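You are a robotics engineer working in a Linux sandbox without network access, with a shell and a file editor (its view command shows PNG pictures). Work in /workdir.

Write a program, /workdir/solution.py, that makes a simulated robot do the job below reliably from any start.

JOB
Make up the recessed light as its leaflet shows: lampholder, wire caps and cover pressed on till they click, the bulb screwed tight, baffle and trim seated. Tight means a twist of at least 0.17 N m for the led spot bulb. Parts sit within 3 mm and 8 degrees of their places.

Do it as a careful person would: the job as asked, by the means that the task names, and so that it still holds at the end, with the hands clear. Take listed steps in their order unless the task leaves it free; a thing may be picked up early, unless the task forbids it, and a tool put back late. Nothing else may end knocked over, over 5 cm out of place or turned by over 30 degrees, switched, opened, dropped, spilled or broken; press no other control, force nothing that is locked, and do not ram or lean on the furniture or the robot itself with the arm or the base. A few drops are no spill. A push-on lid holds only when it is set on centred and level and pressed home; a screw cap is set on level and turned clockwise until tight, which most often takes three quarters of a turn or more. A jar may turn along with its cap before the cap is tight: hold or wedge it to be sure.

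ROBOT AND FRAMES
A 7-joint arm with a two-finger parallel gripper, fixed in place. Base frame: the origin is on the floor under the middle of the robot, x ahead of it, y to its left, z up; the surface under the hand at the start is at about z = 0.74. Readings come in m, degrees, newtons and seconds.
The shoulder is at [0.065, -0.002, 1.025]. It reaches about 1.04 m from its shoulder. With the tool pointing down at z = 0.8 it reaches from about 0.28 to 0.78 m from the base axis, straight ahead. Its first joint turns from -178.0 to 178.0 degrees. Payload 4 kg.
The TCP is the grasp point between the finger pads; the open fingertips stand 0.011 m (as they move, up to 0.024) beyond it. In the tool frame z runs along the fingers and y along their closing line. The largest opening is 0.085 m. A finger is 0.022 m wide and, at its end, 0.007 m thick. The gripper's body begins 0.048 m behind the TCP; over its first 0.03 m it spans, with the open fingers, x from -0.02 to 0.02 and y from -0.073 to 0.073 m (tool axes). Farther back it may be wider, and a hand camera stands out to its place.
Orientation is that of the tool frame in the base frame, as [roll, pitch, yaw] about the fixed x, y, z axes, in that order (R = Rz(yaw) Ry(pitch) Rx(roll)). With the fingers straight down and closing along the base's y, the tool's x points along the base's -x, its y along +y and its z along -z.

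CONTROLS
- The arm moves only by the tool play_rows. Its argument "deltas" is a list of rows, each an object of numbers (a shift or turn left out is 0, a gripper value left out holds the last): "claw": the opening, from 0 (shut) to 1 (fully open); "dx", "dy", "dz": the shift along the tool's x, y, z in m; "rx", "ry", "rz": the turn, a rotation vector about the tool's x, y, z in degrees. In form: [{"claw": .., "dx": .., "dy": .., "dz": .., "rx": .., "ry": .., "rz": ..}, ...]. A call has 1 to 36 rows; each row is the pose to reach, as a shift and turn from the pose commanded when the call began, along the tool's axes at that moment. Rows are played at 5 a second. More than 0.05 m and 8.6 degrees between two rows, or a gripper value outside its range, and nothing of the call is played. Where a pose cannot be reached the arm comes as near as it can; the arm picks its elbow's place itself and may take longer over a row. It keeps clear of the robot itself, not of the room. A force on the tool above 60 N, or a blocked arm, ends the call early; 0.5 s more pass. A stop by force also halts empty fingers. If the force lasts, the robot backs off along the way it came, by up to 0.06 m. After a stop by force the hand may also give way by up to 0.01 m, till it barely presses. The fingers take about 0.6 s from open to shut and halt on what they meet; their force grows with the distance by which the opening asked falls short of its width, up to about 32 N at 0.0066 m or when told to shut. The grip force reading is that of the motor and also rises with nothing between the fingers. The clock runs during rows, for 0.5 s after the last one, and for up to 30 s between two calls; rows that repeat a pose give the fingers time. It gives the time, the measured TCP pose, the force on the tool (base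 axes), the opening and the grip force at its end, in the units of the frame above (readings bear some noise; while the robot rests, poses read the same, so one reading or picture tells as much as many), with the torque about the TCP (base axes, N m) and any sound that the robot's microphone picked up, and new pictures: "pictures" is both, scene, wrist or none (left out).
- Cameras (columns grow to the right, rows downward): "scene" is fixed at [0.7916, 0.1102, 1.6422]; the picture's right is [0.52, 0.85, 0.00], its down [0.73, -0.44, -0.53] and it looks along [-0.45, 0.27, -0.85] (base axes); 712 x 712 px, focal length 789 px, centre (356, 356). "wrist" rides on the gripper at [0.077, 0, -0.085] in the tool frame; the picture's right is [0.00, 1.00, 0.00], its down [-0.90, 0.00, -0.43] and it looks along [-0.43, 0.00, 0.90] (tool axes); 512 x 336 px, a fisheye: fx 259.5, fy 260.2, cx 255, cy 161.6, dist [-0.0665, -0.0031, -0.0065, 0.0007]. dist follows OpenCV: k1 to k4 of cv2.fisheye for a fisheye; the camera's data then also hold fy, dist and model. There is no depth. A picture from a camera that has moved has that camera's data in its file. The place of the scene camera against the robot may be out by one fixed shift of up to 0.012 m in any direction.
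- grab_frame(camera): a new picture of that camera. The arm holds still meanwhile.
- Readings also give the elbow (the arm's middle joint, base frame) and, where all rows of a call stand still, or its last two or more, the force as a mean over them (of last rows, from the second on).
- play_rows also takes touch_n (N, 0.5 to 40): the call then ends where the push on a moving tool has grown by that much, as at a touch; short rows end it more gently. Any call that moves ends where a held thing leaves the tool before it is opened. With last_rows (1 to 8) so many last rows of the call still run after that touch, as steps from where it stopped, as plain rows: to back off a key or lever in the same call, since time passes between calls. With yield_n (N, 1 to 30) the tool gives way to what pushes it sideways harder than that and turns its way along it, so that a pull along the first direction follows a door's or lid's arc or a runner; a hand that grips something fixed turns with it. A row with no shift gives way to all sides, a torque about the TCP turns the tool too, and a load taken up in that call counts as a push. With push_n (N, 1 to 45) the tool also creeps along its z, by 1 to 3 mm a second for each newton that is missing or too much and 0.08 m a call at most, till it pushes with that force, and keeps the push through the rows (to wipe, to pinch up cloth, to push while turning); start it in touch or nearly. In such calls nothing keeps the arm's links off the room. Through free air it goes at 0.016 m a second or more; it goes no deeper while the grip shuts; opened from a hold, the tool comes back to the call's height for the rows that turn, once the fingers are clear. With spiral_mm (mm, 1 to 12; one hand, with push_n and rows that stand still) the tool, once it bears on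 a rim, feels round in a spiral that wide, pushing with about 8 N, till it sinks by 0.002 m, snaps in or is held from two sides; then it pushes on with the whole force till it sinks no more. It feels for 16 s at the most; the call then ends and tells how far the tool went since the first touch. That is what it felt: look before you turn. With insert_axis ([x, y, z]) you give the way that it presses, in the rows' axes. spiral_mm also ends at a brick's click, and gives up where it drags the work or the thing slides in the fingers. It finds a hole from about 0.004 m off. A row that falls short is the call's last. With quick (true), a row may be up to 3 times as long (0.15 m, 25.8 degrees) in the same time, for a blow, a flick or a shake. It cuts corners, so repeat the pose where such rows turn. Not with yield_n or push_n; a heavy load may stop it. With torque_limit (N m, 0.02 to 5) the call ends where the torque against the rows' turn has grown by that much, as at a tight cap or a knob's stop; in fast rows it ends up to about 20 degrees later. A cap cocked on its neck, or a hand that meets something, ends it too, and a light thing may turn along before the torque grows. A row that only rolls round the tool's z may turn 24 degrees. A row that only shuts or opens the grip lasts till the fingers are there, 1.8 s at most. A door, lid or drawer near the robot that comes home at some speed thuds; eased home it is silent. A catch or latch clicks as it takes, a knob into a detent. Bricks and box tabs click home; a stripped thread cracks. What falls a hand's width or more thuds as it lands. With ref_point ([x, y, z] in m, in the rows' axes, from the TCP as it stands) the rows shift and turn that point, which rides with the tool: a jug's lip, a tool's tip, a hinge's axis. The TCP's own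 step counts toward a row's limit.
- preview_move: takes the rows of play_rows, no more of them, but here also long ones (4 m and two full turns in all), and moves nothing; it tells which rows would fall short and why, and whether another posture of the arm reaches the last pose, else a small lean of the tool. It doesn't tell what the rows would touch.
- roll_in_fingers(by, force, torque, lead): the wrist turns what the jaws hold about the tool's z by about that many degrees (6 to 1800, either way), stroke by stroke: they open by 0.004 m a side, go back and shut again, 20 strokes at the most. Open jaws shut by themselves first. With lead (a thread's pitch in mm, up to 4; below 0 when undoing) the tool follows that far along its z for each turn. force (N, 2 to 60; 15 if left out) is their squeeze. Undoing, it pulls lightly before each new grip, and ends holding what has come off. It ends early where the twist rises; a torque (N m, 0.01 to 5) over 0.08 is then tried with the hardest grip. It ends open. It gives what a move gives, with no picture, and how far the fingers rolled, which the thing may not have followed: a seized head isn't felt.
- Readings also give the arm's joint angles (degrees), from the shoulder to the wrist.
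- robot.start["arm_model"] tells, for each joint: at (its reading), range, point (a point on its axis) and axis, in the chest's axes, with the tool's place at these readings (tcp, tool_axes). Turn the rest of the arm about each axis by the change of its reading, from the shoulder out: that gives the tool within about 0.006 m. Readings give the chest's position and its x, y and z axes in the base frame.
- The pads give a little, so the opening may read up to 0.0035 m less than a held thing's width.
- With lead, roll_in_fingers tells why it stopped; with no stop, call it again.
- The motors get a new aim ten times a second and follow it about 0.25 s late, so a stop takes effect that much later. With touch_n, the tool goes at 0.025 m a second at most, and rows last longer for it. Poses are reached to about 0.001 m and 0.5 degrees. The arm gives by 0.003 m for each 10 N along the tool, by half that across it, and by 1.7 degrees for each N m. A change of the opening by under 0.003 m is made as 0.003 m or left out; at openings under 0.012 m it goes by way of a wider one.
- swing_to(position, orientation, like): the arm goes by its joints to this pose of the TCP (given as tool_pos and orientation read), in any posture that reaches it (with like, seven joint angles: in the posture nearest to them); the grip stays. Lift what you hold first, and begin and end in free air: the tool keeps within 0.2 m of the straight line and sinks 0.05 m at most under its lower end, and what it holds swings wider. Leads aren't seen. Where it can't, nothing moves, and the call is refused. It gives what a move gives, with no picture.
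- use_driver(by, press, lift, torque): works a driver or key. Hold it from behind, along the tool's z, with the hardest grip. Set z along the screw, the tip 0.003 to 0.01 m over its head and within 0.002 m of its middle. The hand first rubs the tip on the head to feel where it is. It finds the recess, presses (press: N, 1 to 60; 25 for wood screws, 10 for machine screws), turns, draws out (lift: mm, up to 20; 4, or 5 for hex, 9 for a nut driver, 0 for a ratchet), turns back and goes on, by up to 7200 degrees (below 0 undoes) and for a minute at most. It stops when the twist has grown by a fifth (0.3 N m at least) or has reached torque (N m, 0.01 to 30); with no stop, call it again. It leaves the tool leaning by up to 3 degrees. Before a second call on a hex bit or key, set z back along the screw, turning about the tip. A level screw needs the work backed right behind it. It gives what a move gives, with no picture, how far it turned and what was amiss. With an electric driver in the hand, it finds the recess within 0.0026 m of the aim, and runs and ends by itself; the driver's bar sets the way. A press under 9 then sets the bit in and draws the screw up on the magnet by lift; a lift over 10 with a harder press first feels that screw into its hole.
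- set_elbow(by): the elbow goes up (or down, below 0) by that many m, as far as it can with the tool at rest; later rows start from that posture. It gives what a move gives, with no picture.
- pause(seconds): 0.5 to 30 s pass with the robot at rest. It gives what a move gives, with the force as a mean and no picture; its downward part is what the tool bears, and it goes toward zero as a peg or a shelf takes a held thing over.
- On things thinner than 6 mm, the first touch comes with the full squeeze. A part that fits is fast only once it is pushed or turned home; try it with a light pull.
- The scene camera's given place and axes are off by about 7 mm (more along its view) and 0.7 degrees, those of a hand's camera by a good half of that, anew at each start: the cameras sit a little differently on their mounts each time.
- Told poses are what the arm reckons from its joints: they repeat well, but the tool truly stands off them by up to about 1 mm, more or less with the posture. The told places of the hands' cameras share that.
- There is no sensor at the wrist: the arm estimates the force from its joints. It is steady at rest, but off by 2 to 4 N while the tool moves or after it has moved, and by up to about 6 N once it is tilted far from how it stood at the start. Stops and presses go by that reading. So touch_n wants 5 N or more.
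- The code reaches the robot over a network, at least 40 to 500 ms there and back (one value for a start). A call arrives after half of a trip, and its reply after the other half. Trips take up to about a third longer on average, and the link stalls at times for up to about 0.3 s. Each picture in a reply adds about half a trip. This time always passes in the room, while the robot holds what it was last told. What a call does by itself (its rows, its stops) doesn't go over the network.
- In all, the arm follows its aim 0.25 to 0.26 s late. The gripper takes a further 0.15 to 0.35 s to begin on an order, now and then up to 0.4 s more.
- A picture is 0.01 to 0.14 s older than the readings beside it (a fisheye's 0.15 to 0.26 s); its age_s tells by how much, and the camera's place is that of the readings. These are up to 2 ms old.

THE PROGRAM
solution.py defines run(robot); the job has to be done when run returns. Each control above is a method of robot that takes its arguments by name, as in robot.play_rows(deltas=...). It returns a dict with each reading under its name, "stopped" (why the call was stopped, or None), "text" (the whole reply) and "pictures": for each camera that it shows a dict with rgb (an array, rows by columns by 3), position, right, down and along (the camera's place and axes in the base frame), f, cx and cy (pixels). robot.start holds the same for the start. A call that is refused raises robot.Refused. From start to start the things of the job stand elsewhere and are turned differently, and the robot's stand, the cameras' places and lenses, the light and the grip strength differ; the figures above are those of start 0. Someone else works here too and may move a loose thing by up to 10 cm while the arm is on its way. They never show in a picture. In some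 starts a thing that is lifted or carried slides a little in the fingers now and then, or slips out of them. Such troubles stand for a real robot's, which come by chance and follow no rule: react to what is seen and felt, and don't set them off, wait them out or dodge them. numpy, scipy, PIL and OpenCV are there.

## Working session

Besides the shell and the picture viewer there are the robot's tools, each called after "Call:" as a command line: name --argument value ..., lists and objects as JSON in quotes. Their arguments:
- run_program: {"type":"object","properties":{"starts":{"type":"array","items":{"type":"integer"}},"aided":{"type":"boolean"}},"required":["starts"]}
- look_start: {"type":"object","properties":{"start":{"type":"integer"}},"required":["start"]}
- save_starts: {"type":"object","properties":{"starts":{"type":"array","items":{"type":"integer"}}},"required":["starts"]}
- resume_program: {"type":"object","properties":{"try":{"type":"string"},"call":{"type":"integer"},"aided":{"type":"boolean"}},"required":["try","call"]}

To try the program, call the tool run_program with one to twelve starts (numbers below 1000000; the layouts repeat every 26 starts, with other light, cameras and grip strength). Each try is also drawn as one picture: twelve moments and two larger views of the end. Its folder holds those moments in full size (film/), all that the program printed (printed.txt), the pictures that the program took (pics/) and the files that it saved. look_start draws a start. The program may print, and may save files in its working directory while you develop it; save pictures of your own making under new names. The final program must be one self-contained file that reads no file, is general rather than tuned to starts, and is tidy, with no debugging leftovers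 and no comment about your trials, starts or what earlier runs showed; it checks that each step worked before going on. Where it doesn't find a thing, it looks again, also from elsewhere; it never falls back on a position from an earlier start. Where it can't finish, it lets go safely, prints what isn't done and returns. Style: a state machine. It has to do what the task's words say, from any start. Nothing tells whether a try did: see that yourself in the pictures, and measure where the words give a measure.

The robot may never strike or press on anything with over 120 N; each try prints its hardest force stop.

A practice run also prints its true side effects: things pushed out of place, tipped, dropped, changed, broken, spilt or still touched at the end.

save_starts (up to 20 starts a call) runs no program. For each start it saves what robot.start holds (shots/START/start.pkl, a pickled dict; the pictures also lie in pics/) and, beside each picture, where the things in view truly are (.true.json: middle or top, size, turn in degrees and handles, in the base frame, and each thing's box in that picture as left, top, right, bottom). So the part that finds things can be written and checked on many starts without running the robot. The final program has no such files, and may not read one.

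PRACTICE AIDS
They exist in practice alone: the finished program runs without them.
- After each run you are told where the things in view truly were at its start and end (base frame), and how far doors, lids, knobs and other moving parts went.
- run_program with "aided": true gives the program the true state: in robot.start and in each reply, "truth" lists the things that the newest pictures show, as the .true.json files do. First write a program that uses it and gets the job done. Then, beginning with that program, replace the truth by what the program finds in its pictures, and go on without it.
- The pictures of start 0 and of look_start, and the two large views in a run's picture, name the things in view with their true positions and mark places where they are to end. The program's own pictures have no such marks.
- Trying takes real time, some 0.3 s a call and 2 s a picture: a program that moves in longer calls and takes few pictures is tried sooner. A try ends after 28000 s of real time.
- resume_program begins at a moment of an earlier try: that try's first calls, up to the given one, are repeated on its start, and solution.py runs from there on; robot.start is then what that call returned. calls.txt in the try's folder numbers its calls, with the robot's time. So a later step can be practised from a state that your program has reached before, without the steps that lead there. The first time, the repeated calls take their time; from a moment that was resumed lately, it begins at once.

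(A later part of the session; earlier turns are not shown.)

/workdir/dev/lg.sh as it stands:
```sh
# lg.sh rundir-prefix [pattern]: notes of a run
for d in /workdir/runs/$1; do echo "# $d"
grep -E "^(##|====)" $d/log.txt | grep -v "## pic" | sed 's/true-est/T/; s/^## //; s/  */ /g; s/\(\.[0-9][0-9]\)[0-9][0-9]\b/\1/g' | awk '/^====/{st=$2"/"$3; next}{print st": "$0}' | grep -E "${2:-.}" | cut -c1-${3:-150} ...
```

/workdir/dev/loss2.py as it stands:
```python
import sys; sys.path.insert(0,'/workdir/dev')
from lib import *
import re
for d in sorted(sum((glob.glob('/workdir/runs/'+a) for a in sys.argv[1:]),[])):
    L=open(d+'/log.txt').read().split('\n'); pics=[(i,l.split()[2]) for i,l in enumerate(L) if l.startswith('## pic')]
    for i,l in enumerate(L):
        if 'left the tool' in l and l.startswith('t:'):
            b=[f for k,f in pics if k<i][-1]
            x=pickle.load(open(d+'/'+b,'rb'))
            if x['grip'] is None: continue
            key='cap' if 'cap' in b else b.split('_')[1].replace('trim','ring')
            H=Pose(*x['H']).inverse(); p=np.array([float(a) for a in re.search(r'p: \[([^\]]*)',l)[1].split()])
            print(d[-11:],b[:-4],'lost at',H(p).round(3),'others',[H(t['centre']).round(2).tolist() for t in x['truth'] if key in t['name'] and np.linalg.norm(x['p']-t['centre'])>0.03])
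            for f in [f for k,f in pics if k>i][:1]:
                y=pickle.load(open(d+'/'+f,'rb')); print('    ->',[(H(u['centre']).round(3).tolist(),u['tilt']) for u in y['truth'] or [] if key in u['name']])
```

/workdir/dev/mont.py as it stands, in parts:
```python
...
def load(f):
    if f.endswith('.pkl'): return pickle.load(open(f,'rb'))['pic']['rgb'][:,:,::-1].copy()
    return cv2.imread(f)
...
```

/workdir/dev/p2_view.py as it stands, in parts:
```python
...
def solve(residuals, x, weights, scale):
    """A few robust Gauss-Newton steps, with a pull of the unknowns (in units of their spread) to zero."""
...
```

View /tmp/m.png

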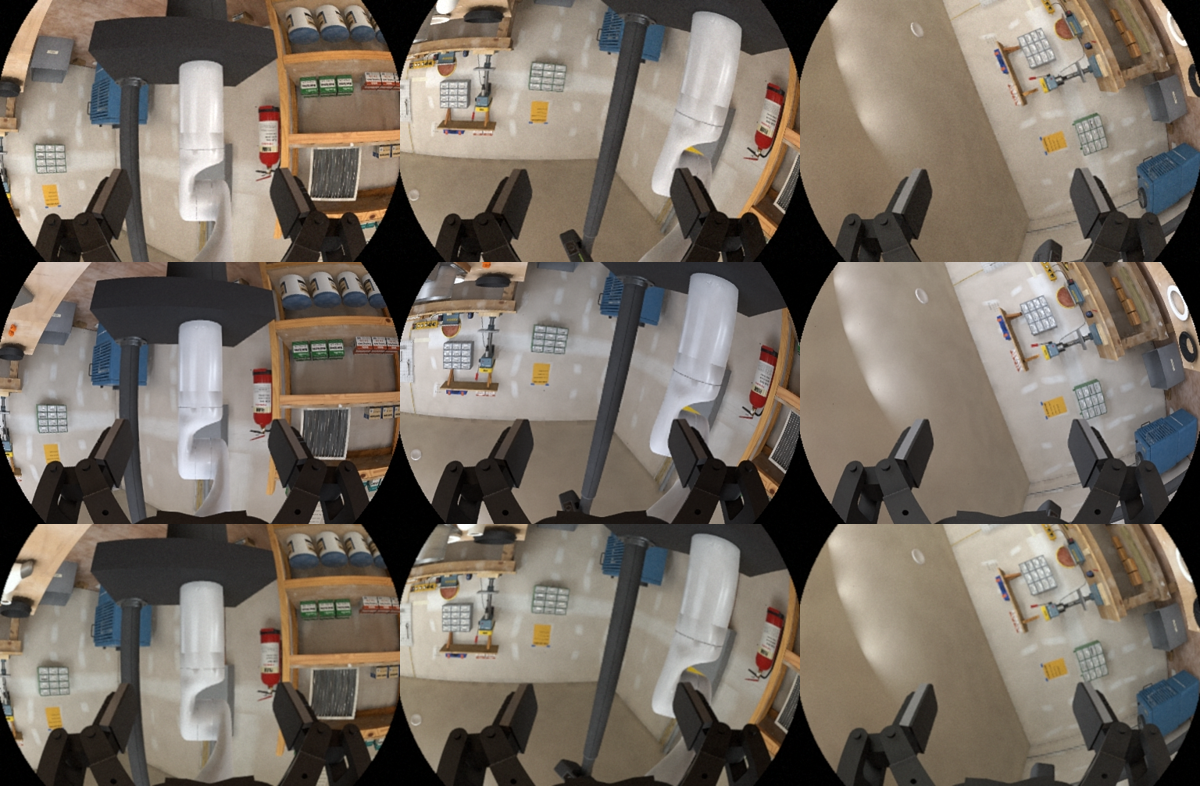

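```bash
cd /workdir; cat > /tmp/t.py <<'E'
import json,numpy as np,cv2,pickle,sys,glob,re
np.set_printoptions(precision=3,suppress=True,linewidth=200)
def ray(s,n,u,v):
    j=json.load(open(f'runs/032_start{s}/pics/{n}_wrist.json'))
    K=np.array([[j['f'],0,j['cx']],[0,j['fy'],j['cy']],[0,0,1]])
    x=cv2.fisheye.undistortPoints(np.array([[[u,v]]],float)*1.28,K,np.array(j['dist']))[0,0]
    d=x[0]*np.array(j['right'])+x[1]*np.array(j['down'])+np.array(j['along'])
    return np.array(j['position']),d/np.linalg.norm(d)
def tri(rs):
    A=sum(np.eye(3)-np.outer(d,d) for p,d in rs); b=sum((np.eye(3)-np.outer(d,d))@p for p,d in rs)
    x=np.linalg.solve(A,b); return x.round(3),[round(np.linalg.norm(np.cross(x-p,d)),3) for p,d in rs]
M=(np.array([-0.044,0.17,0]),np.array([0,0,1.]))
for s,a,b,c in ((34,(190,238),(166,232),(254,241)),(20,(188,238),(165,231),(250,238)),(40,(190,234),(160,238),(240,240))):
    print(s,'top',tri([ray(s,'006',*a),M]),'head',tri([ray(s,'006',*b),ray(s,'009',*c)]))
E
python3 /tmp/t.py; python3 - <<'E'
from PIL import Image
m=Image.new('RGB',(1200,460))
for i,s in enumerate((34,20,40)):
  for r,(n,b) in enumerate((('006',(170,268,290,336)),('009',(255,268,375,336)))):
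    im=Image.open(f'/workdir/runs/032_start{s}/pics/{n}_wrist.png').crop(b); m.paste(im.resize((400,227),Image.BICUBIC).point(lambda v:min(255,int(v*1.7))),(400*i,230*r))
m.save('/tmp/m.png')
E
```

```text
34 top (array([-0.046,  0.163,  1.433]), [np.float64(0.008), np.float64(0.008)]) head (array([-0.073,  0.266,  1.494]), [np.float64(0.005), np.float64(0.005)])
20 top (array([-0.045,  0.165,  1.43 ]), [np.float64(0.005), np.float64(0.005)]) head (array([-0.094,  0.279,  1.511]), [np.float64(0.007), np.float64(0.007)])
40 top (array([-0.045,  0.165,  1.41 ]), [np.float64(0.005), np.float64(0.005)]) head (array([-0.06 ,  0.282,  1.538]), [np.float64(0.003), np.float64(0.003)])
```

View /tmp/m.png

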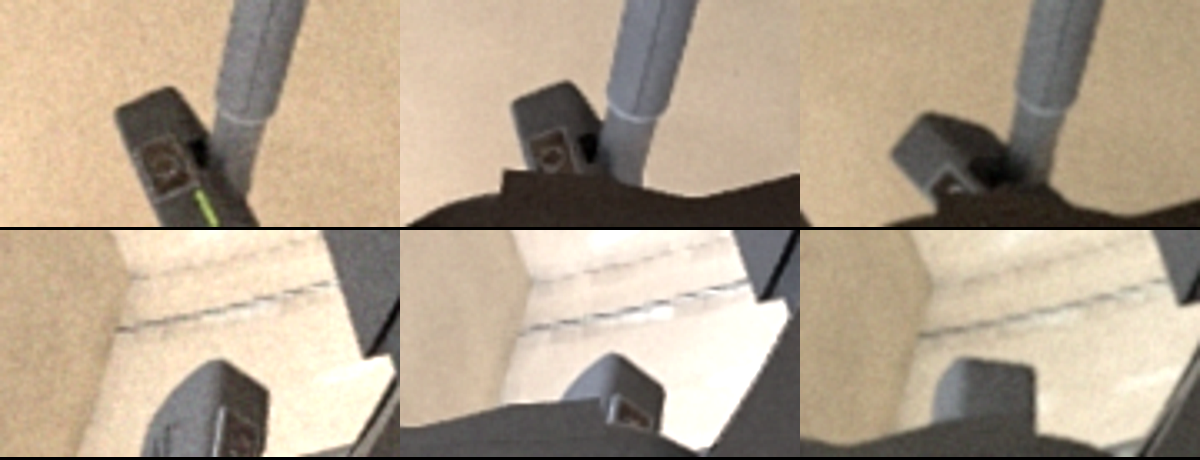

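```bash
cd /workdir; sh dev/lg.sh "028_start27" "cap/" 170 | sed -n 1,24p; grep -n "did not take" -B7 runs/028_start27/log.txt | grep -v "##" | cut -c1-200 | head -14;  sh dev/lg.sh "028_start33" "cap/(meas|plan|pick|loc)" 170 | sed -n 1,12p; grep -n "did not take" -B7 runs/028_start33/log.txt | cut -c1-200; grep -A30 "did not take" runs/028_start33/log.txt | grep "pic v" | head -5; grep -B3 "not where" runs/028_start33/log.txt | grep "pic v"
```

```text
# /workdir/runs/028_start27
cap/measure: located [0.55 0.44 0.747 ] 0.97 T [-1.1 -0.3 0. ] tilt 90/90.0 dyaw 0
cap/measure: measured 0.98 0.97 sense [0.182, 0.159] T [-1.1 -0.3 0. ] tilt 90/90.0 dyaw -0
cap/measure: measured 0.99 0.97 sense [0.18, 0.158, 0.124] T [-1. -0.3 0. ] tilt 90/90.0 dyaw 0
cap/plan: move False 250.32 49.28 tool [0.57 0.45 0.76] [ 0. -0. -1.] w 0.02 0.00 0.00 to [0.38 0.27 0.747 ] [ 0.766 -0.64 0. ]
cap/pick: pre q 1.00 [-0.87 -0.424 0. ] T [-0.2 0.2 0. ] tilt 90/90.0 dyaw 0
cap/pick: !! FAULT the fingers did not take the wire cap
cap/measure: located [0.557 0.44 0.747 ] 0.87 T [-1. -0.5 0. ] tilt 88/90.0 dyaw -95
cap/measure: measured 0.86 0.85 sense [0.129, 0.184] T [-0.9 -0.5 0. ] tilt 88/90.0 dyaw -95
cap/measure: measured 0.86 0.88 sense [0.129, 0.184, 0.184] T [-0.9 -0.5 0. ] tilt 88/90.0 dyaw -95
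cap/plan: move False 286.85 86.59 tool [0.56 0.447 0.76] [ 0. -0. -1.] w 0.02 0.00 0.00 to [0.38 0.27 0.747 ] [ 0.766 -0.64 0. ]
cap/pick: pre q 1.00 [-0.48 -0.66 0. ] T [-0.4 0.1 0. ] tilt 88/90.0 dyaw -95
cap/pick: !! FAULT the fingers did not take the wire cap
cap/measure: located [0.55 0.43 0.747 ] 0.83 T [-1.1 -0.8 0. ] tilt 90/90.0 dyaw -90
cap/measure: measured 0.82 0.81 sense [0.213, 0.107] T [-1. -0.7 0. ] tilt 90/90.0 dyaw -90
cap/measure: measured 0.85 0.83 sense [0.211, 0.108, 0.145] T [-1. -0.8 0. ] tilt 90/90.0 dyaw -90
cap/plan: move False 347.14 146.95 tool [0.568 0.44 0.76] [ 0. -0. -1.] w 0.02 0.00 0.00 to [0.38 0.27 0.747 ] [ 0.766 -0.64 0. ]
cap/pick: pre q 1.00 [-0.53 -0.56 0. ] T [-0.5 -0.3 0. ] tilt 90/90.0 dyaw -90
cap/pick: !! FAULT the fingers did not take the wire cap
cap/measure: located [0.55 0.43 0.747 ] 0.91 T [-0.8 -0.3 0. ] tilt 90/90.0 dyaw -90
cap/measure: measured 0.93 0.91 sense [0.19, 0.236] T [-0.6 -0.2 0. ] tilt 90/90.0 dyaw -91
cap/measure: measured 0.93 0.95 sense [0.191, 0.235, 0.15] T [-0.5 -0.2 0. ] tilt 90/90.0 dyaw -91
cap/plan: move False 416.01 215.37 tool [0.56 0.44 0.76] [ 0. 0. -1.] w 0.01 0.00 0.00 to [0.38 0.27 0.747 ] [ 0.766 -0.64 0. ]
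cap/pick: pre q 1.00 [-0.57 -0.40 0. ] T [0.1 0.2 0. ] tilt 90/90.0 dyaw -91
143-t: 343.1 | p: [0.5716 0.4502 0.8118] | o: [180.0 0.1 33.9] | force: [-0.5 0.2 1.0] | torque: [0.07 0.02 -0.13] | width: 0.0372 | q: [41.1 64.4 -0.3 41.4 0.3 74.3 -7.4]
144-t: 346.2 | p: [0.5711 0.45 0.7659] | o: [180.0 0.1 33.9] | force: [0.1 -0.1 1.9] | torque: [0.22 0.13 -0.13] | width: 0.0372 | q: [41.1 67.2 -0.3 43.7 0.3 69.2 -7.5]
145-t: 347.7 | p: [0.5712 0.45 0.7662] | o: [180.0 0.1 33.9] | force: [0.1 -0.2 1.9] | torque: [0.22 0.13 -0.13] | width: 0.0184 | q: [41.1 67.2 -0.3 43.7 0.3 69.2 -7.5]
146-t: 349.1 | p: [0.5712 0.45 0.7662] | o: [180.0 0.1 33.9] | force: [0.1 -0.1 1.9] | torque: [0.21 0.14 -0.13] | width: 0.0344 | q: [41.1 67.2 -0.3 43.7 0.3 69.2 -7.5]
147-t: 351.2 | p: [0.5714 0.45 0.8116] | o: [180.0 0.1 33.9] | force: [-0.1 -0.5 0.6] | torque: [0.19 0.09 -0.11] | width: 0.0344 | q: [41.1 64.3 -0.4 41.7 0.4 74.1 -7.5]
--
173-t: 387.1 | p: [0.5699 0.447 0.8121] | o: [-180.0 0.0 44.0] | force: [0.2 -1.3 2.4] | torque: [0.26 0.01 0.07] | width: 0.0369 | q: [41.1 63.6 -0.1 43.0 0.1 73.4 2.9]
174-t: 390.2 | p: [0.5696 0.4471 0.7659] | o: [-180.0 0.1 44.0] | force: [0.5 -0.3 1.8] | torque: [0.26 0.09 0.09] | width: 0.0369 | q: [41.1 66.6 -0.2 45.0 0.1 68.4 2.9]
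175-t: 391.6 | p: [0.5697 0.4472 0.7663] | o: [-180.0 0.0 44.0] | force: [0.5 -0.2 1.8] | torque: [0.26 0.08 0.09] | width: 0.0181 | q: [41.1 66.6 -0.2 45.1 0.1 68.4 2.9]
176-t: 392.9 | p: [0.5697 0.4472 0.7662] | o: [-180.0 0.0 44.0] | force: [0.5 -0.2 1.9] | torque: [0.26 0.09 0.09] | width: 0.0336 | q: [41.1 66.6 -0.2 45.1 0.1 68.4 2.9]
177-t: 395.0 | p: [0.5697 0.4468 0.8122] | o: [-180.0 0.0 44.0] | force: [0.3 -1.2 -0.3] | torque: [0.19 0.15 -0.16] | width: 0.034 | q: [41.0 63.6 -0.3 43.2 0.2 73.2 2.8]
--
203-t: 430.0 | p: [0.568 0.4475 0.8116] | o: [180.0 0.0 52.8] | force: [-1.5 -1.1 0.7] | torque: [0.22 -0.3 -0.09] | width: 0.0372 | q: [41.4 63.5 0.5 43.5 -0.4 73.1 11.7]
204-t: 433.0 | p: [0.5678 0.4477 0.766] | o: [180.0 0.1 52.8] | force: [0.2 -0.7 3.0] | torque: [0.39 0.16 0.0] | width: 0.0372 | q: [41.4 66.4 0.4 45.6 -0.3 68.1 11.6]
# /workdir/runs/028_start33
cap/measure: located [0.705 0.21 0.747 ] 1.00 T [0.9 0.8 0. ] tilt 90/90.0 dyaw -0
cap/measure: measured 0.97 0.98 sense [0.19, 0.122] T [1.1 1. 0. ] tilt 90/90.0 dyaw 0
cap/measure: measured 0.98 0.97 sense [0.19, 0.123, 0.141] T [1. 0.9 0. ] tilt 90/90.0 dyaw 0
cap/plan: move False 255.57 51.90 tool [0.718 0.22 0.76] [-0. 0. -1.] w 0.02 0.00 0.00 to [0.58 0.33 0.747 ] [-0.5 0.866 0. ]
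cap/pick: pre q 1.00 [-0.367 -0.54 0. ] T [1.3 1.4 0. ] tilt 90/90.0 dyaw 0
cap/pick: !! FAULT the fingers did not take the wire cap
cap/measure: located [0.698 0.21 0.747 ] 0.75 T [1.6 1. 0. ] tilt 90/90.0 dyaw 89
cap/measure: measured 0.39 0.45 sense [0.016, -0.006] T [-0.1 0.8 0. ] tilt 90/90.0 dyaw 90
cap/measure: measured 0.27 0.34 sense [0.098, 0.003, 0.142] T [1.6 1. 0. ] tilt 90/90.0 dyaw 90
cap/measure: !! not where it was 0.27 [0.70 0.22 0.747 ] T [1.6 1. 0. ] tilt 90/90.0 dyaw 90
cap/measure: located [0.49 0.06 0.747 ] 1.00 T [1.3 0.6 0. ] tilt 90/90.0 dyaw -0
148-## pic v023_cap_pick.pkl
149-## pre q 1.0000 [-0.367  -0.5491  0.    ] true-est [1.3 1.4 0. ] tilt 90/90.0 dyaw 0
150-t: 329.4 | p: [0.7184 0.2204 0.8115] | o: [179.9 -0.2 5.4] | force: [0.7 -0.8 0.8] | torque: [0.09 0.1 0.11] | width: 0.0376 | q: [18.7 66.8 0.7 36.0 -0.5 77.0 -12.8]
151-t: 332.0 | p: [0.7186 0.2206 0.7661] | o: [179.9 -0.2 5.9] | force: [1.7 -0.8 0.1] | torque: [0.08 0.17 0.02] | width: 0.0376 | q: [18.6 69.5 0.6 38.4 -0.5 71.9 -12.3]
152-t: 333.5 | p: [0.7186 0.2206 0.7662] | o: [179.9 -0.2 6.0] | force: [1.6 -0.7 0.1] | torque: [0.07 0.15 0.01] | width: 0.0184 | q: [18.6 69.5 0.6 38.4 -0.5 71.9 -12.3]
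153-t: 334.7 | p: [0.7186 0.2206 0.7662] | o: [179.9 -0.2 5.9] | force: [1.6 -0.8 0.1] | torque: [0.08 0.16 0.01] | width: 0.0344 | q: [18.6 69.5 0.6 38.4 -0.5 71.9 -12.3]
154-t: 336.6 | p: [0.7186 0.2207 0.8112] | o: [179.9 -0.2 5.9] | force: [1.2 -1.2 1.7] | torque: [0.13 0.24 0.0] | width: 0.0344 | q: [18.6 66.8 0.6 35.9 -0.5 77.0 -12.3]
155:## !! FAULT the fingers did not take the wire cap
## pic v024_cap_locate.pkl
## pic v025_cap_measure.pkl
## pic v026_cap_measure.pkl
## pic v027_cap_locate.pkl
## pic v028_cap_measure.pkl
## pic v026_cap_measure.pkl
## pic v063_cap_locate.pkl
## pic v065_cap_locate.pkl
## pic v067_cap_locate.pkl
```

```bash
cd /workdir; cat dev/show.py; BARE=1 python3 dev/show.py 3 1 0 028_start33:22,24,25,26,62,63 2>&1 | tail -3
```

```text
import sys; sys.path.insert(0,'/workdir/dev')
from lib import *
# show.py cols scale half run/start:n,n ...  : draws held/target part
SH={s.name.split()[-1]:s for s in FINDERS}
cols=int(sys.argv[1]); sc=float(sys.argv[2]); half=int(sys.argv[3]); ims=[]
for a in sys.argv[4:]:
  r,ns=a.split(':'); r,s=r.split('/'); run=f'/workdir/runs/{int(r):03d}_start{s}'
  for n in ns.split(','):
    f=glob.glob(f'{run}/v{int(n):03d}_*.pkl')[0]; v=loadv(f); d=v.d; sh=SH.get(v.name.split('_')[1])
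    pose=v.tool@Pose(*d['grip']) if d['grip'] else Pose(*d['thing']) if d['thing'] else None
    im=draw(v,[(sh,pose)] if pose and sh and not os.environ.get('BARE') else [],sc,0.8,(pose(sh.middle),half) if half and pose else None)
    cv2.putText(im,f'{r}/{s} '+v.name[:-4],(3,14),0,0.45,(255,255,0),1); ims.append(im)
while len(ims)%cols: ims.append(ims[0]*0)
cv2.imwrite('/tmp/m.png',np.vstack([np.hstack(ims[k:k+cols]) for k in range(0,len(ims),cols)]))
    r,ns=a.split(':'); r,s=r.split('/'); run=f'/workdir/runs/{int(r):03d}_start{s}'
                       ^^^
ValueError: not enough values to unpack (expected 2, got 1)
```

```bash
cd /workdir; python3 dev/show.py 3 0.9 0 28/33:22,24,25,26,62,63
```

```text
(no output)
```

View /tmp/m.png

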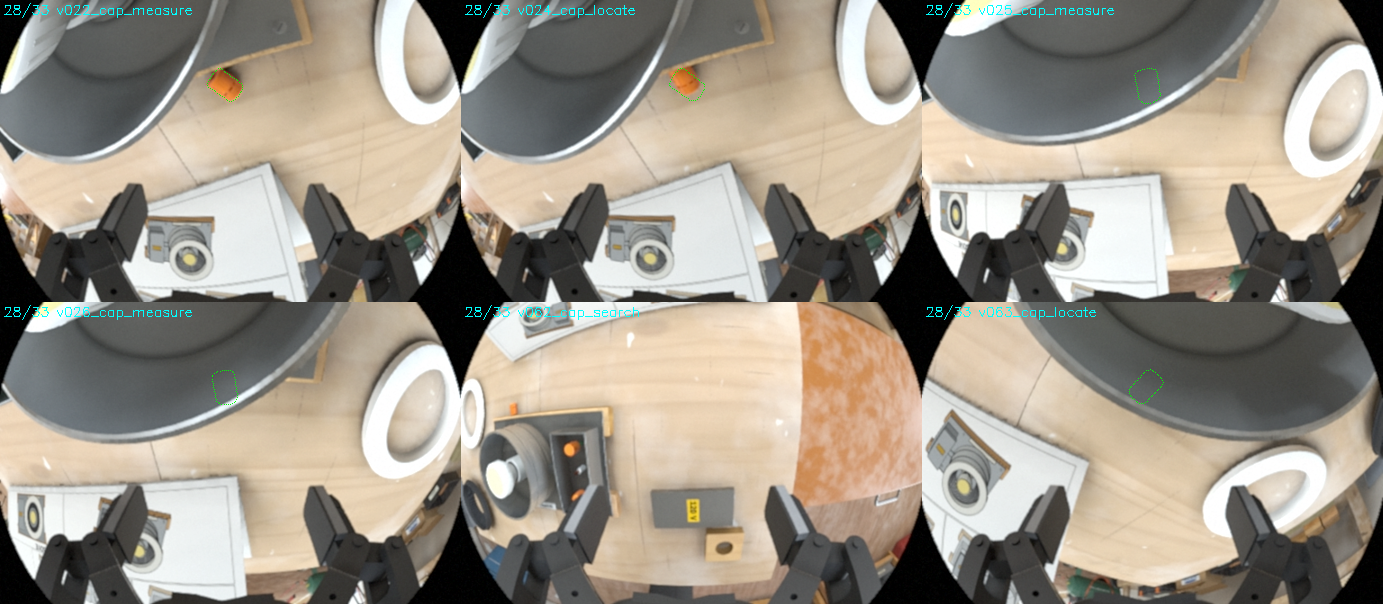

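```bash
cd /workdir; awk '/==== trim pick/{f=1} f' runs/028_start34/log.txt | head -32 | sed 's/| torque: [^|]*//; s/| q: [^|]*//' | cut -c1-200; echo; awk '/==== cover plan/{f=1} f' runs/028_start30/log.txt | head -26 | sed 's/| torque: [^|]*//; s/| q: [^|]*//' | cut -c1-200; python3 dev/loss2.py '028_start30'
```

```text
==== trim pick
t: 974.0 | p: [0.2463 0.6767 0.811] | o: [-179.7 -0.1 30.3] | force: [1.0 0.4 -0.2] | width: 0.0851 | hardest press of base trunk or arm so far: 67 N | stops so far: 3
## pic v083_trim_pick.pkl
## pre q 0.8596 [-0.2669  0.5699  0.    ] true-est [ 0.4 -0.7  0. ] tilt 0/0.0 dyaw -59
t: 976.2 | p: [0.2465 0.6768 0.8111] | o: [-179.7 -0.1 30.2] | force: [1.0 0.5 -0.3] | width: 0.0392 | hardest press of base trunk or arm so far: 67 N | stops so far: 3
t: 979.0 | p: [0.2467 0.6767 0.7663] | o: [179.9 -0.1 30.2] | force: [1.4 1.7 -0.4] | width: 0.0389 | hardest press of base trunk or arm so far: 67 N | stops so far: 3
t: 981.1 | p: [0.2469 0.6767 0.7666] | o: [179.9 -0.1 29.7] | force: [0.9 1.2 -0.3] | width: 0.0232 | hardest press of base trunk or arm so far: 67 N | stops so far: 3
## pic v084_trim_pick.pkl
## grip q 0.7683 moved [-0.     -0.0782  0.3382] 0.0000 true-est [ 0.7 -0.1  0.1] tilt 0/0.1 dyaw -89
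==== trim carry
## way 19 0.1190
t: 995.6 | p: [0.3854 0.493 0.8857] | o: [179.8 0.1 45.0] | force: [1.4 1.1 -1.3] | width: 0.0232 | hardest press of base trunk or arm so far: 67 N | stops so far: 3
## pic v085_trim_carry.pkl
## grip q 0.7439 moved [ 0.     -0.0446 -0.2973] 0.0000 true-est [ 0.7 -0.   0.1] tilt 0/0.2 dyaw -89
==== trim insert
t: 997.8 | p: [0.3841 0.4921 0.8756] | o: [-179.8 0.1 45.0] | force: [1.2 1.1 -1.1] | width: 0.0232 | hardest press of base trunk or arm so far: 67 N | stops so far: 3
t: 1001.0 | p: [0.3848 0.4927 0.8638] | o: [-179.8 0.0 45.0] | force: [1.1 -0.2 4.1] | width: 0.0229 | hardest press of base trunk or arm so far: 67 N | stops so far: 3
## landed 0.4234
t: 1003.0 | p: [0.385 0.493 0.8638] | o: [-179.7 -0.1 45.0] | force: [1.0 -0.5 5.5] | width: 0.0229 | hardest press of base trunk or arm so far: 67 N | stops so far: 3
## pushed 0.5349
t: 1004.9 | p: [0.385 0.493 0.8638] | o: [-179.8 0.0 45.0] | force: [1.5 0.5 -0.2] | width: 0.0328 | hardest press of base trunk or arm so far: 67 N | stops so far: 3
t: 1006.9 | p: [0.3842 0.4927 0.9049] | o: [-179.8 0.0 45.0] | force: [1.0 1.4 -1.3] | width: 0.0328 | hardest press of base trunk or arm so far: 67 N | stops so far: 3
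==== trim seat
t: 1008.2 | p: [0.3795 0.4963 0.9237] | o: [179.9 0.0 45.0] | force: [0.3 2.0 -1.2] | width: 0.0328 | hardest press of base trunk or arm so far: 67 N | stops so far: 3
t: 1009.8 | p: [0.3795 0.4964 0.9237] | o: [179.9 0.0 45.0] | force: [0.4 2.1 -1.3] | width: 0.0 | hardest press of base trunk or arm so far: 67 N | stops so far: 3
t: 1012.5 | p: [0.3806 0.4966 0.8867] | o: [179.9 0.1 45.0] | force: [0.3 0.9 -0.5] | width: 0.0 | hardest press of base trunk or arm so far: 67 N | stops so far: 3
t: 1014.8 | p: [0.3806 0.4962 0.8759] | o: [179.8 0.2 45.0] | force: [1.3 1.5 -1.7] | width: 0.0 | hardest press of base trunk or arm so far: 67 N | stops so far: 3 | stopped in row 7: TOUCH
t: 1016.4 | p: [0.3813 0.4972 0.8687] | o: [179.9 -0.1 45.0] | force: [0.9 0.6 6.2] | width: 0.0 | hardest press of base trunk or arm so far: 67 N | stops so far: 3
## proud -10.3000 0
t: 1018.4 | p: [0.381 0.4967 0.9091] | o: [179.9 0.0 45.0] | force: [0.8 1.0 -1.1] | width: 0.0 | hardest press of base trunk or arm so far: 67 N | stops so far: 3
t: 1019.7 | p: [0.3814 0.4977 0.9137] | o: [179.9 0.0 45.0] | force: [0.5 1.1 -0.3] | width: 0.0 | hardest press of base trunk or arm so far: 67 N | stops so far: 3
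## !! FAULT the trim is not seated

==== cover plan
## move True 23.4475 0.0000 tool [0.7085 0.2708 0.7618] [ 0.  0. -1.] w 0.0600 0.0080 0.0050 to [0.5294 0.3475 0.7935] [0. 0. 1.]
==== cover pick
t: 656.3 | p: [0.7087 0.2709 0.8064] | o: [180.0 0.4 146.8] | force: [0.7 0.1 0.5] | width: 0.0851 
## pic v059_cover_pick.pkl
## pre q 0.8229 [0.5119 0.8832 0.    ] true-est [-0.  -0.6 -0.5] tilt 0/0.0 dyaw -91
t: 658.1 | p: [0.7085 0.2706 0.806] | o: [180.0 0.4 146.8] | force: [0.6 -0.1 0.2] | width: 0.0764 
t: 660.8 | p: [0.709 0.2708 0.7619] | o: [-180.0 -0.1 147.2] | force: [-0.7 -0.4 0.9] | width: 0.0764 
t: 662.9 | p: [0.709 0.2708 0.7622] | o: [-180.0 -0.1 147.2] | force: [-0.3 -0.4 1.1] | width: 0.06 
## pic v060_cover_pick.pkl
## grip q 0.7105 moved [-0.     -0.1799 -0.5211] 0.0000 true-est [-0.7 -0.   0.5] tilt 0/0.1 dyaw -90
==== cover carry
## way 26 0.0923
t: 675.2 | p: [0.5419 0.2998 0.8362] | o: [-179.8 -0.1 61.3] | force: [0.4 -0.7 -0.1] | width: 0.0511 | stopped in row 23: the held thing left the tool
## !! FAULT the cover slipped out of the fingers
==== cover recover
t: 677.3 | p: [0.5421 0.2998 0.8977] | o: [-179.8 -0.2 61.4] | force: [1.1 0.1 -0.5] | width: 0.0543 
==== cover examine
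t: 678.6 | p: [0.5421 0.2998 0.8976] | o: [-179.8 -0.2 61.4] | force: [1.2 0.1 -0.5] | width: 0.0851 
t: 680.2 | p: [0.5126 0.249 0.861] | o: [-179.9 -11.8 59.7] | force: [0.4 -0.3 0.1] | width: 0.0851 
## pic v061_cover_examine.pkl
t: 682.6 | p: [0.5278 0.2206 0.8456] | o: [179.7 -25.0 80.3] | force: [-0.6 1.0 0.0] | width: 0.0851 
## pic v062_cover_examine.pkl
t: 687.0 | p: [0.5493 0.2977 0.8761] | o: [179.9 14.8 160.1] | force: [0.0 -2.2 0.0] | width: 0.0851 
## pic v063_cover_examine.pkl
## examined 0.4560 [0.1225 0.0052 0.0512] no truth
028_start30 v037_cap_carry lost at [ 0.299 -0.024  0.034] others [[0.37, -0.17, 0.01], [0.12, -0.03, 0.05]]
    -> [([0.318, -0.038, 0.009], 0), ([0.372, -0.168, 0.007], 90), ([0.119, -0.033, 0.05], 0)]
028_start30 v060_cover_pick lost at [ 0.161 -0.025  0.096] others []
    -> []
```

```bash
cd /workdir; for s in 36 41; do sh dev/lg.sh "028_start$s" "bulb/(plan|pick|carry|insert|screw)" 150; done; sh dev/lg.sh "028_start41" "cover/(plan|pick|carry|insert|press)" 150; sh dev/lg.sh "02[78]*" "seat: proud" | awk '{printf "%s %s; ",$1,$3}' | sed 's/\/seat://g; s/# ;/\n/g'
```

```text
# /workdir/runs/028_start36
bulb/plan: move True 17.86 11.59 tool [0.50 0.278 0.77] [ 0.20 -0.01 -0.97] w 0.05 0.00 0.00 to [0.44 0.50 0.789 ] [0. 0. 1.]
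bulb/pick: pre q 0.98 [-0.65 -0.38 0. ] T [1. 1.7 0.7] tilt 74/74.4 dyaw -120
bulb/pick: grip q 0.72 moved [ 0.13 0.609 -1.56] 0.87 T [1.3 1.4 0.6] tilt 74/74.5 dyaw -120
bulb/carry: way 19 0.10
bulb/carry: grip q 0.72 moved [ 3.10 -0.39 0.25] 3.38 T [-0.5 0.4 -0.3] tilt 0/0.2 dyaw 19
bulb/carry: slid 3.1 mm 3.4 deg T [0.6 1. 0.1] tilt 0/3.4 dyaw 19
bulb/carry: way 2 0.09
bulb/carry: grip q 0.76 moved [ 0.01 -0.03 -0.54] 0.01 T [0.5 1.7 0.5] tilt 4/0.3 dyaw 19
bulb/insert: landed 4.33
bulb/insert: pushed 4.35
bulb/insert: grip q 0.16 moved [ 5.97 -0.04 -1.18] 6.43 T [0.2 1.5 0.6] tilt 4/0.1 dyaw 18
bulb/insert: !! spiral 4.35
bulb/insert: spiralled 0.30
bulb/screw: bulb 0.97 [0.13 0.26 1.05] T [-0.7 0.3 -1.1] tilt 0/0.0 dyaw -102
bulb/screw: proud -1.30 0
# /workdir/runs/028_start41
bulb/plan: move True 31.42 12.28 tool [ 0.43 -0.08 0.77] [ 0.015 -0.671 -0.74] w 0.05 0.00 0.00 to [ 0.57 -0.11 0.789 ] [0. 0. 1.]
bulb/pick: pre q 1.00 [0.41 0.767 0. ] T [ 0. -1. 0.4] tilt 74/74.5 dyaw 180
bulb/pick: grip q 0.67 moved [ 0.07 -0.057 1.23] 0.47 T [-0.3 0. 0.1] tilt 75/74.9 dyaw -180
bulb/carry: way None 0
bulb/carry: grip q 0.64 moved [4.68 0.29 1.21] 5.33 T [-5.1 -0.4 -0.1] tilt 12/0.2 dyaw 13
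bulb/carry: swung q 0.75 9.31
bulb/carry: slid 4.9 mm 5.3 deg T [-3.5 -0.3 1.2] tilt 12/5.3 dyaw 13
bulb/carry: way 6 0.09
bulb/carry: grip q 0.61 moved [ 0.00 -0.09 -0.02] 0.00 T [-3.7 -0.1 1. ] tilt 7/0.4 dyaw 12
bulb/carry: swung q 0.82 4.55
bulb/insert: landed 5.35
bulb/insert: pushed 4.46
bulb/insert: grip q 0.69 moved [ 4.03 -0.14 -1.44] 4.43 T [-2.2 -0.4 1.5] tilt 5/0.4 dyaw 13
bulb/insert: slid 4.3 mm 4.4 deg T [-0.9 0.2 0.1] tilt 5/4.1 dyaw 13
bulb/insert: !! spiral 6.00
bulb/insert: spiralled 0.37
bulb/screw: bulb 0.94 [0.16 0.48 0.68] T [-0.4 0.3 -0.7] tilt 0/0.0 dyaw -63
bulb/screw: proud -0.50 0
# /workdir/runs/028_start41
cover/plan: move True 21.74 0.00 tool [ 0.57 -0.32 0.76] [ 0. 0. -1.] w 0.06 0.00 0.00 to [ 0.57 -0.22 0.79] [0. 0. 1.]
cover/pick: pre q 0.81 [ 0.18 -1.04 0. ] T [-0.2 1.3 -0.5] tilt 0/0.0 dyaw 90
cover/pick: grip q 0.65 moved [-0. 0.23 -1.63] 0.00 T [-0. 0.2 0.5] tilt 0/0.2 dyaw 90
cover/carry: way 19 0.09
cover/carry: grip q 0.69 moved [0. 0.64 0.88] 0.00 T [1. 0.3 0.2] tilt 0/0.1 dyaw 90
cover/carry: swung q 0.83 0.69
cover/insert: landed 8.40
cover/insert: pushed 8.40
cover/insert: grip q 0.70 moved [-0. 0.01 1.18] 0.00 T [ 0.9 -0. -0.4] tilt 0/0.1 dyaw 90
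cover/insert: !! spiral 8.40
cover/insert: spiralled -0.57
cover/press: proud 0.50 0
cover/press: pressed 20 1

 baffle 0.20; baffle 0.20; baffle 0.00; trim -0.30; trim -0.30; trim -0.40; 
 
 baffle -0.90; baffle -0.60; baffle -0.50; trim -0.90; trim -1.10; trim -1.10; 
 baffle 0.00; baffle 0.10; baffle 0.20; trim -0.20; trim -0.50; trim -0.20; 
 baffle 0.10; baffle -0.40; baffle 0.10; trim -0.40; trim -0.50; trim -0.50; 
 baffle 0.90; baffle 1.10; baffle 0.90; trim 0.70; trim 0.70; trim 0.60; 
 
 baffle 0.00; baffle 0.00; baffle -0.20; trim -0.60; trim -0.30; trim -0.60; 
 
 baffle 0.10; baffle 0.20; baffle 0.00; trim -10.30; trim -0.40; trim -0.40; trim -0.50; 
 baffle -0.50; baffle -0.60; baffle -0.40; trim -1.00; trim -1.10; trim -0.90; 
 baffle 0.50; baffle 0.50; baffle 0.50; trim 0.10; trim 0.10; trim 0.00; 
 
 
 baffle 0.20; baffle -0.10; baffle 0.20; trim -0.30; trim -0.50; trim -0.40; 
 baffle 0.20; baffle 0.10; baffle 0.20; trim -0.50; trim -0.40; trim -0.50; 
```

```bash
cd /workdir; BARE=1 python3 dev/show.py 3 0.9 0 28/30:61,62,63
```

```text
(no output)
```

View /tmp/m.png

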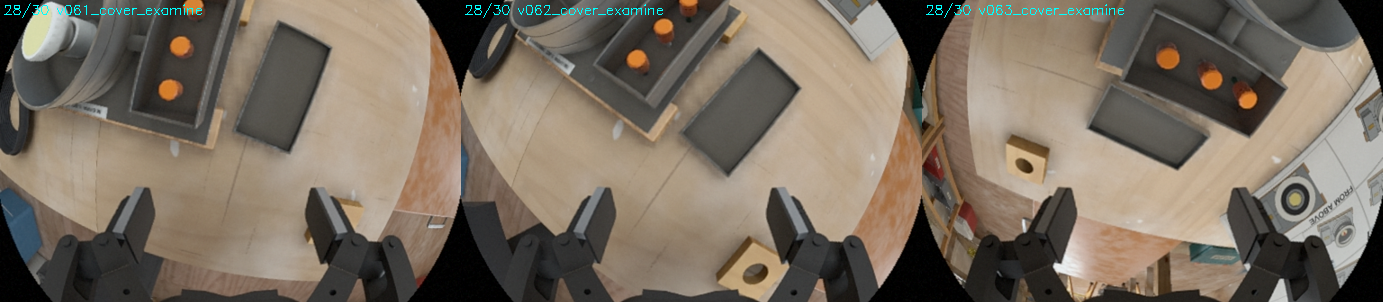

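```bash
cd /workdir; for d in runs/02[3478]_*; do n=$(grep -c "FAULT.*\(slipped\|left the tool\)" $d/log.txt); s=$(grep -c "## slid" $d/log.txt); c=$(grep -c "==== .* pick" $d/log.txt); echo -n "$(basename $d) picks $c slid $s drops $n: "; awk '/^====/{st=$2"/"$3} /FAULT.*(slipped|left the tool)/{printf "%s ",st}' $d/log.txt; echo; done
```

```text
023_start12 picks 2 slid 0 drops 0: 
023_start2 picks 9 slid 5 drops 1: cap/carry 
023_start20 picks 14 slid 8 drops 0: 
023_start23 picks 10 slid 6 drops 0: 
023_start24 picks 11 slid 13 drops 1: cap/carry 
023_start3 picks 10 slid 8 drops 2: cap/pick cap/carry 
023_start6 picks 15 slid 3 drops 3: cap/carry cap/carry cap/carry 
023_start9 picks 14 slid 8 drops 1: cap/carry 
024_start12 picks 14 slid 1 drops 1: cap/carry 
024_start2 picks 19 slid 4 drops 2: cap/carry cover/carry 
024_start3 picks 13 slid 4 drops 0: 
024_start6 picks 17 slid 4 drops 0: 
027_start23 picks 12 slid 9 drops 0: 
027_start24 picks 4 slid 0 drops 1: bulb/carry 
027_start3 picks 14 slid 1 drops 0: 
027_start9 picks 14 slid 0 drops 0: 
028_start26 picks 13 slid 1 drops 0: 
028_start27 picks 17 slid 0 drops 0: 
028_start30 picks 9 slid 3 drops 2: cap/set_down cover/carry 
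028_start31 picks 11 slid 0 drops 0: 
028_start33 picks 8 slid 2 drops 0: 
028_start34 picks 15 slid 3 drops 0: 
028_start36 picks 14 slid 1 drops 0: 
028_start37 picks 14 slid 1 drops 0: 
028_start39 picks 1 slid 1 drops 0: 
028_start40 picks 2 slid 1 drops 0: 
028_start41 picks 13 slid 3 drops 0: 
028_start42 picks 13 slid 0 drops 0: 
```

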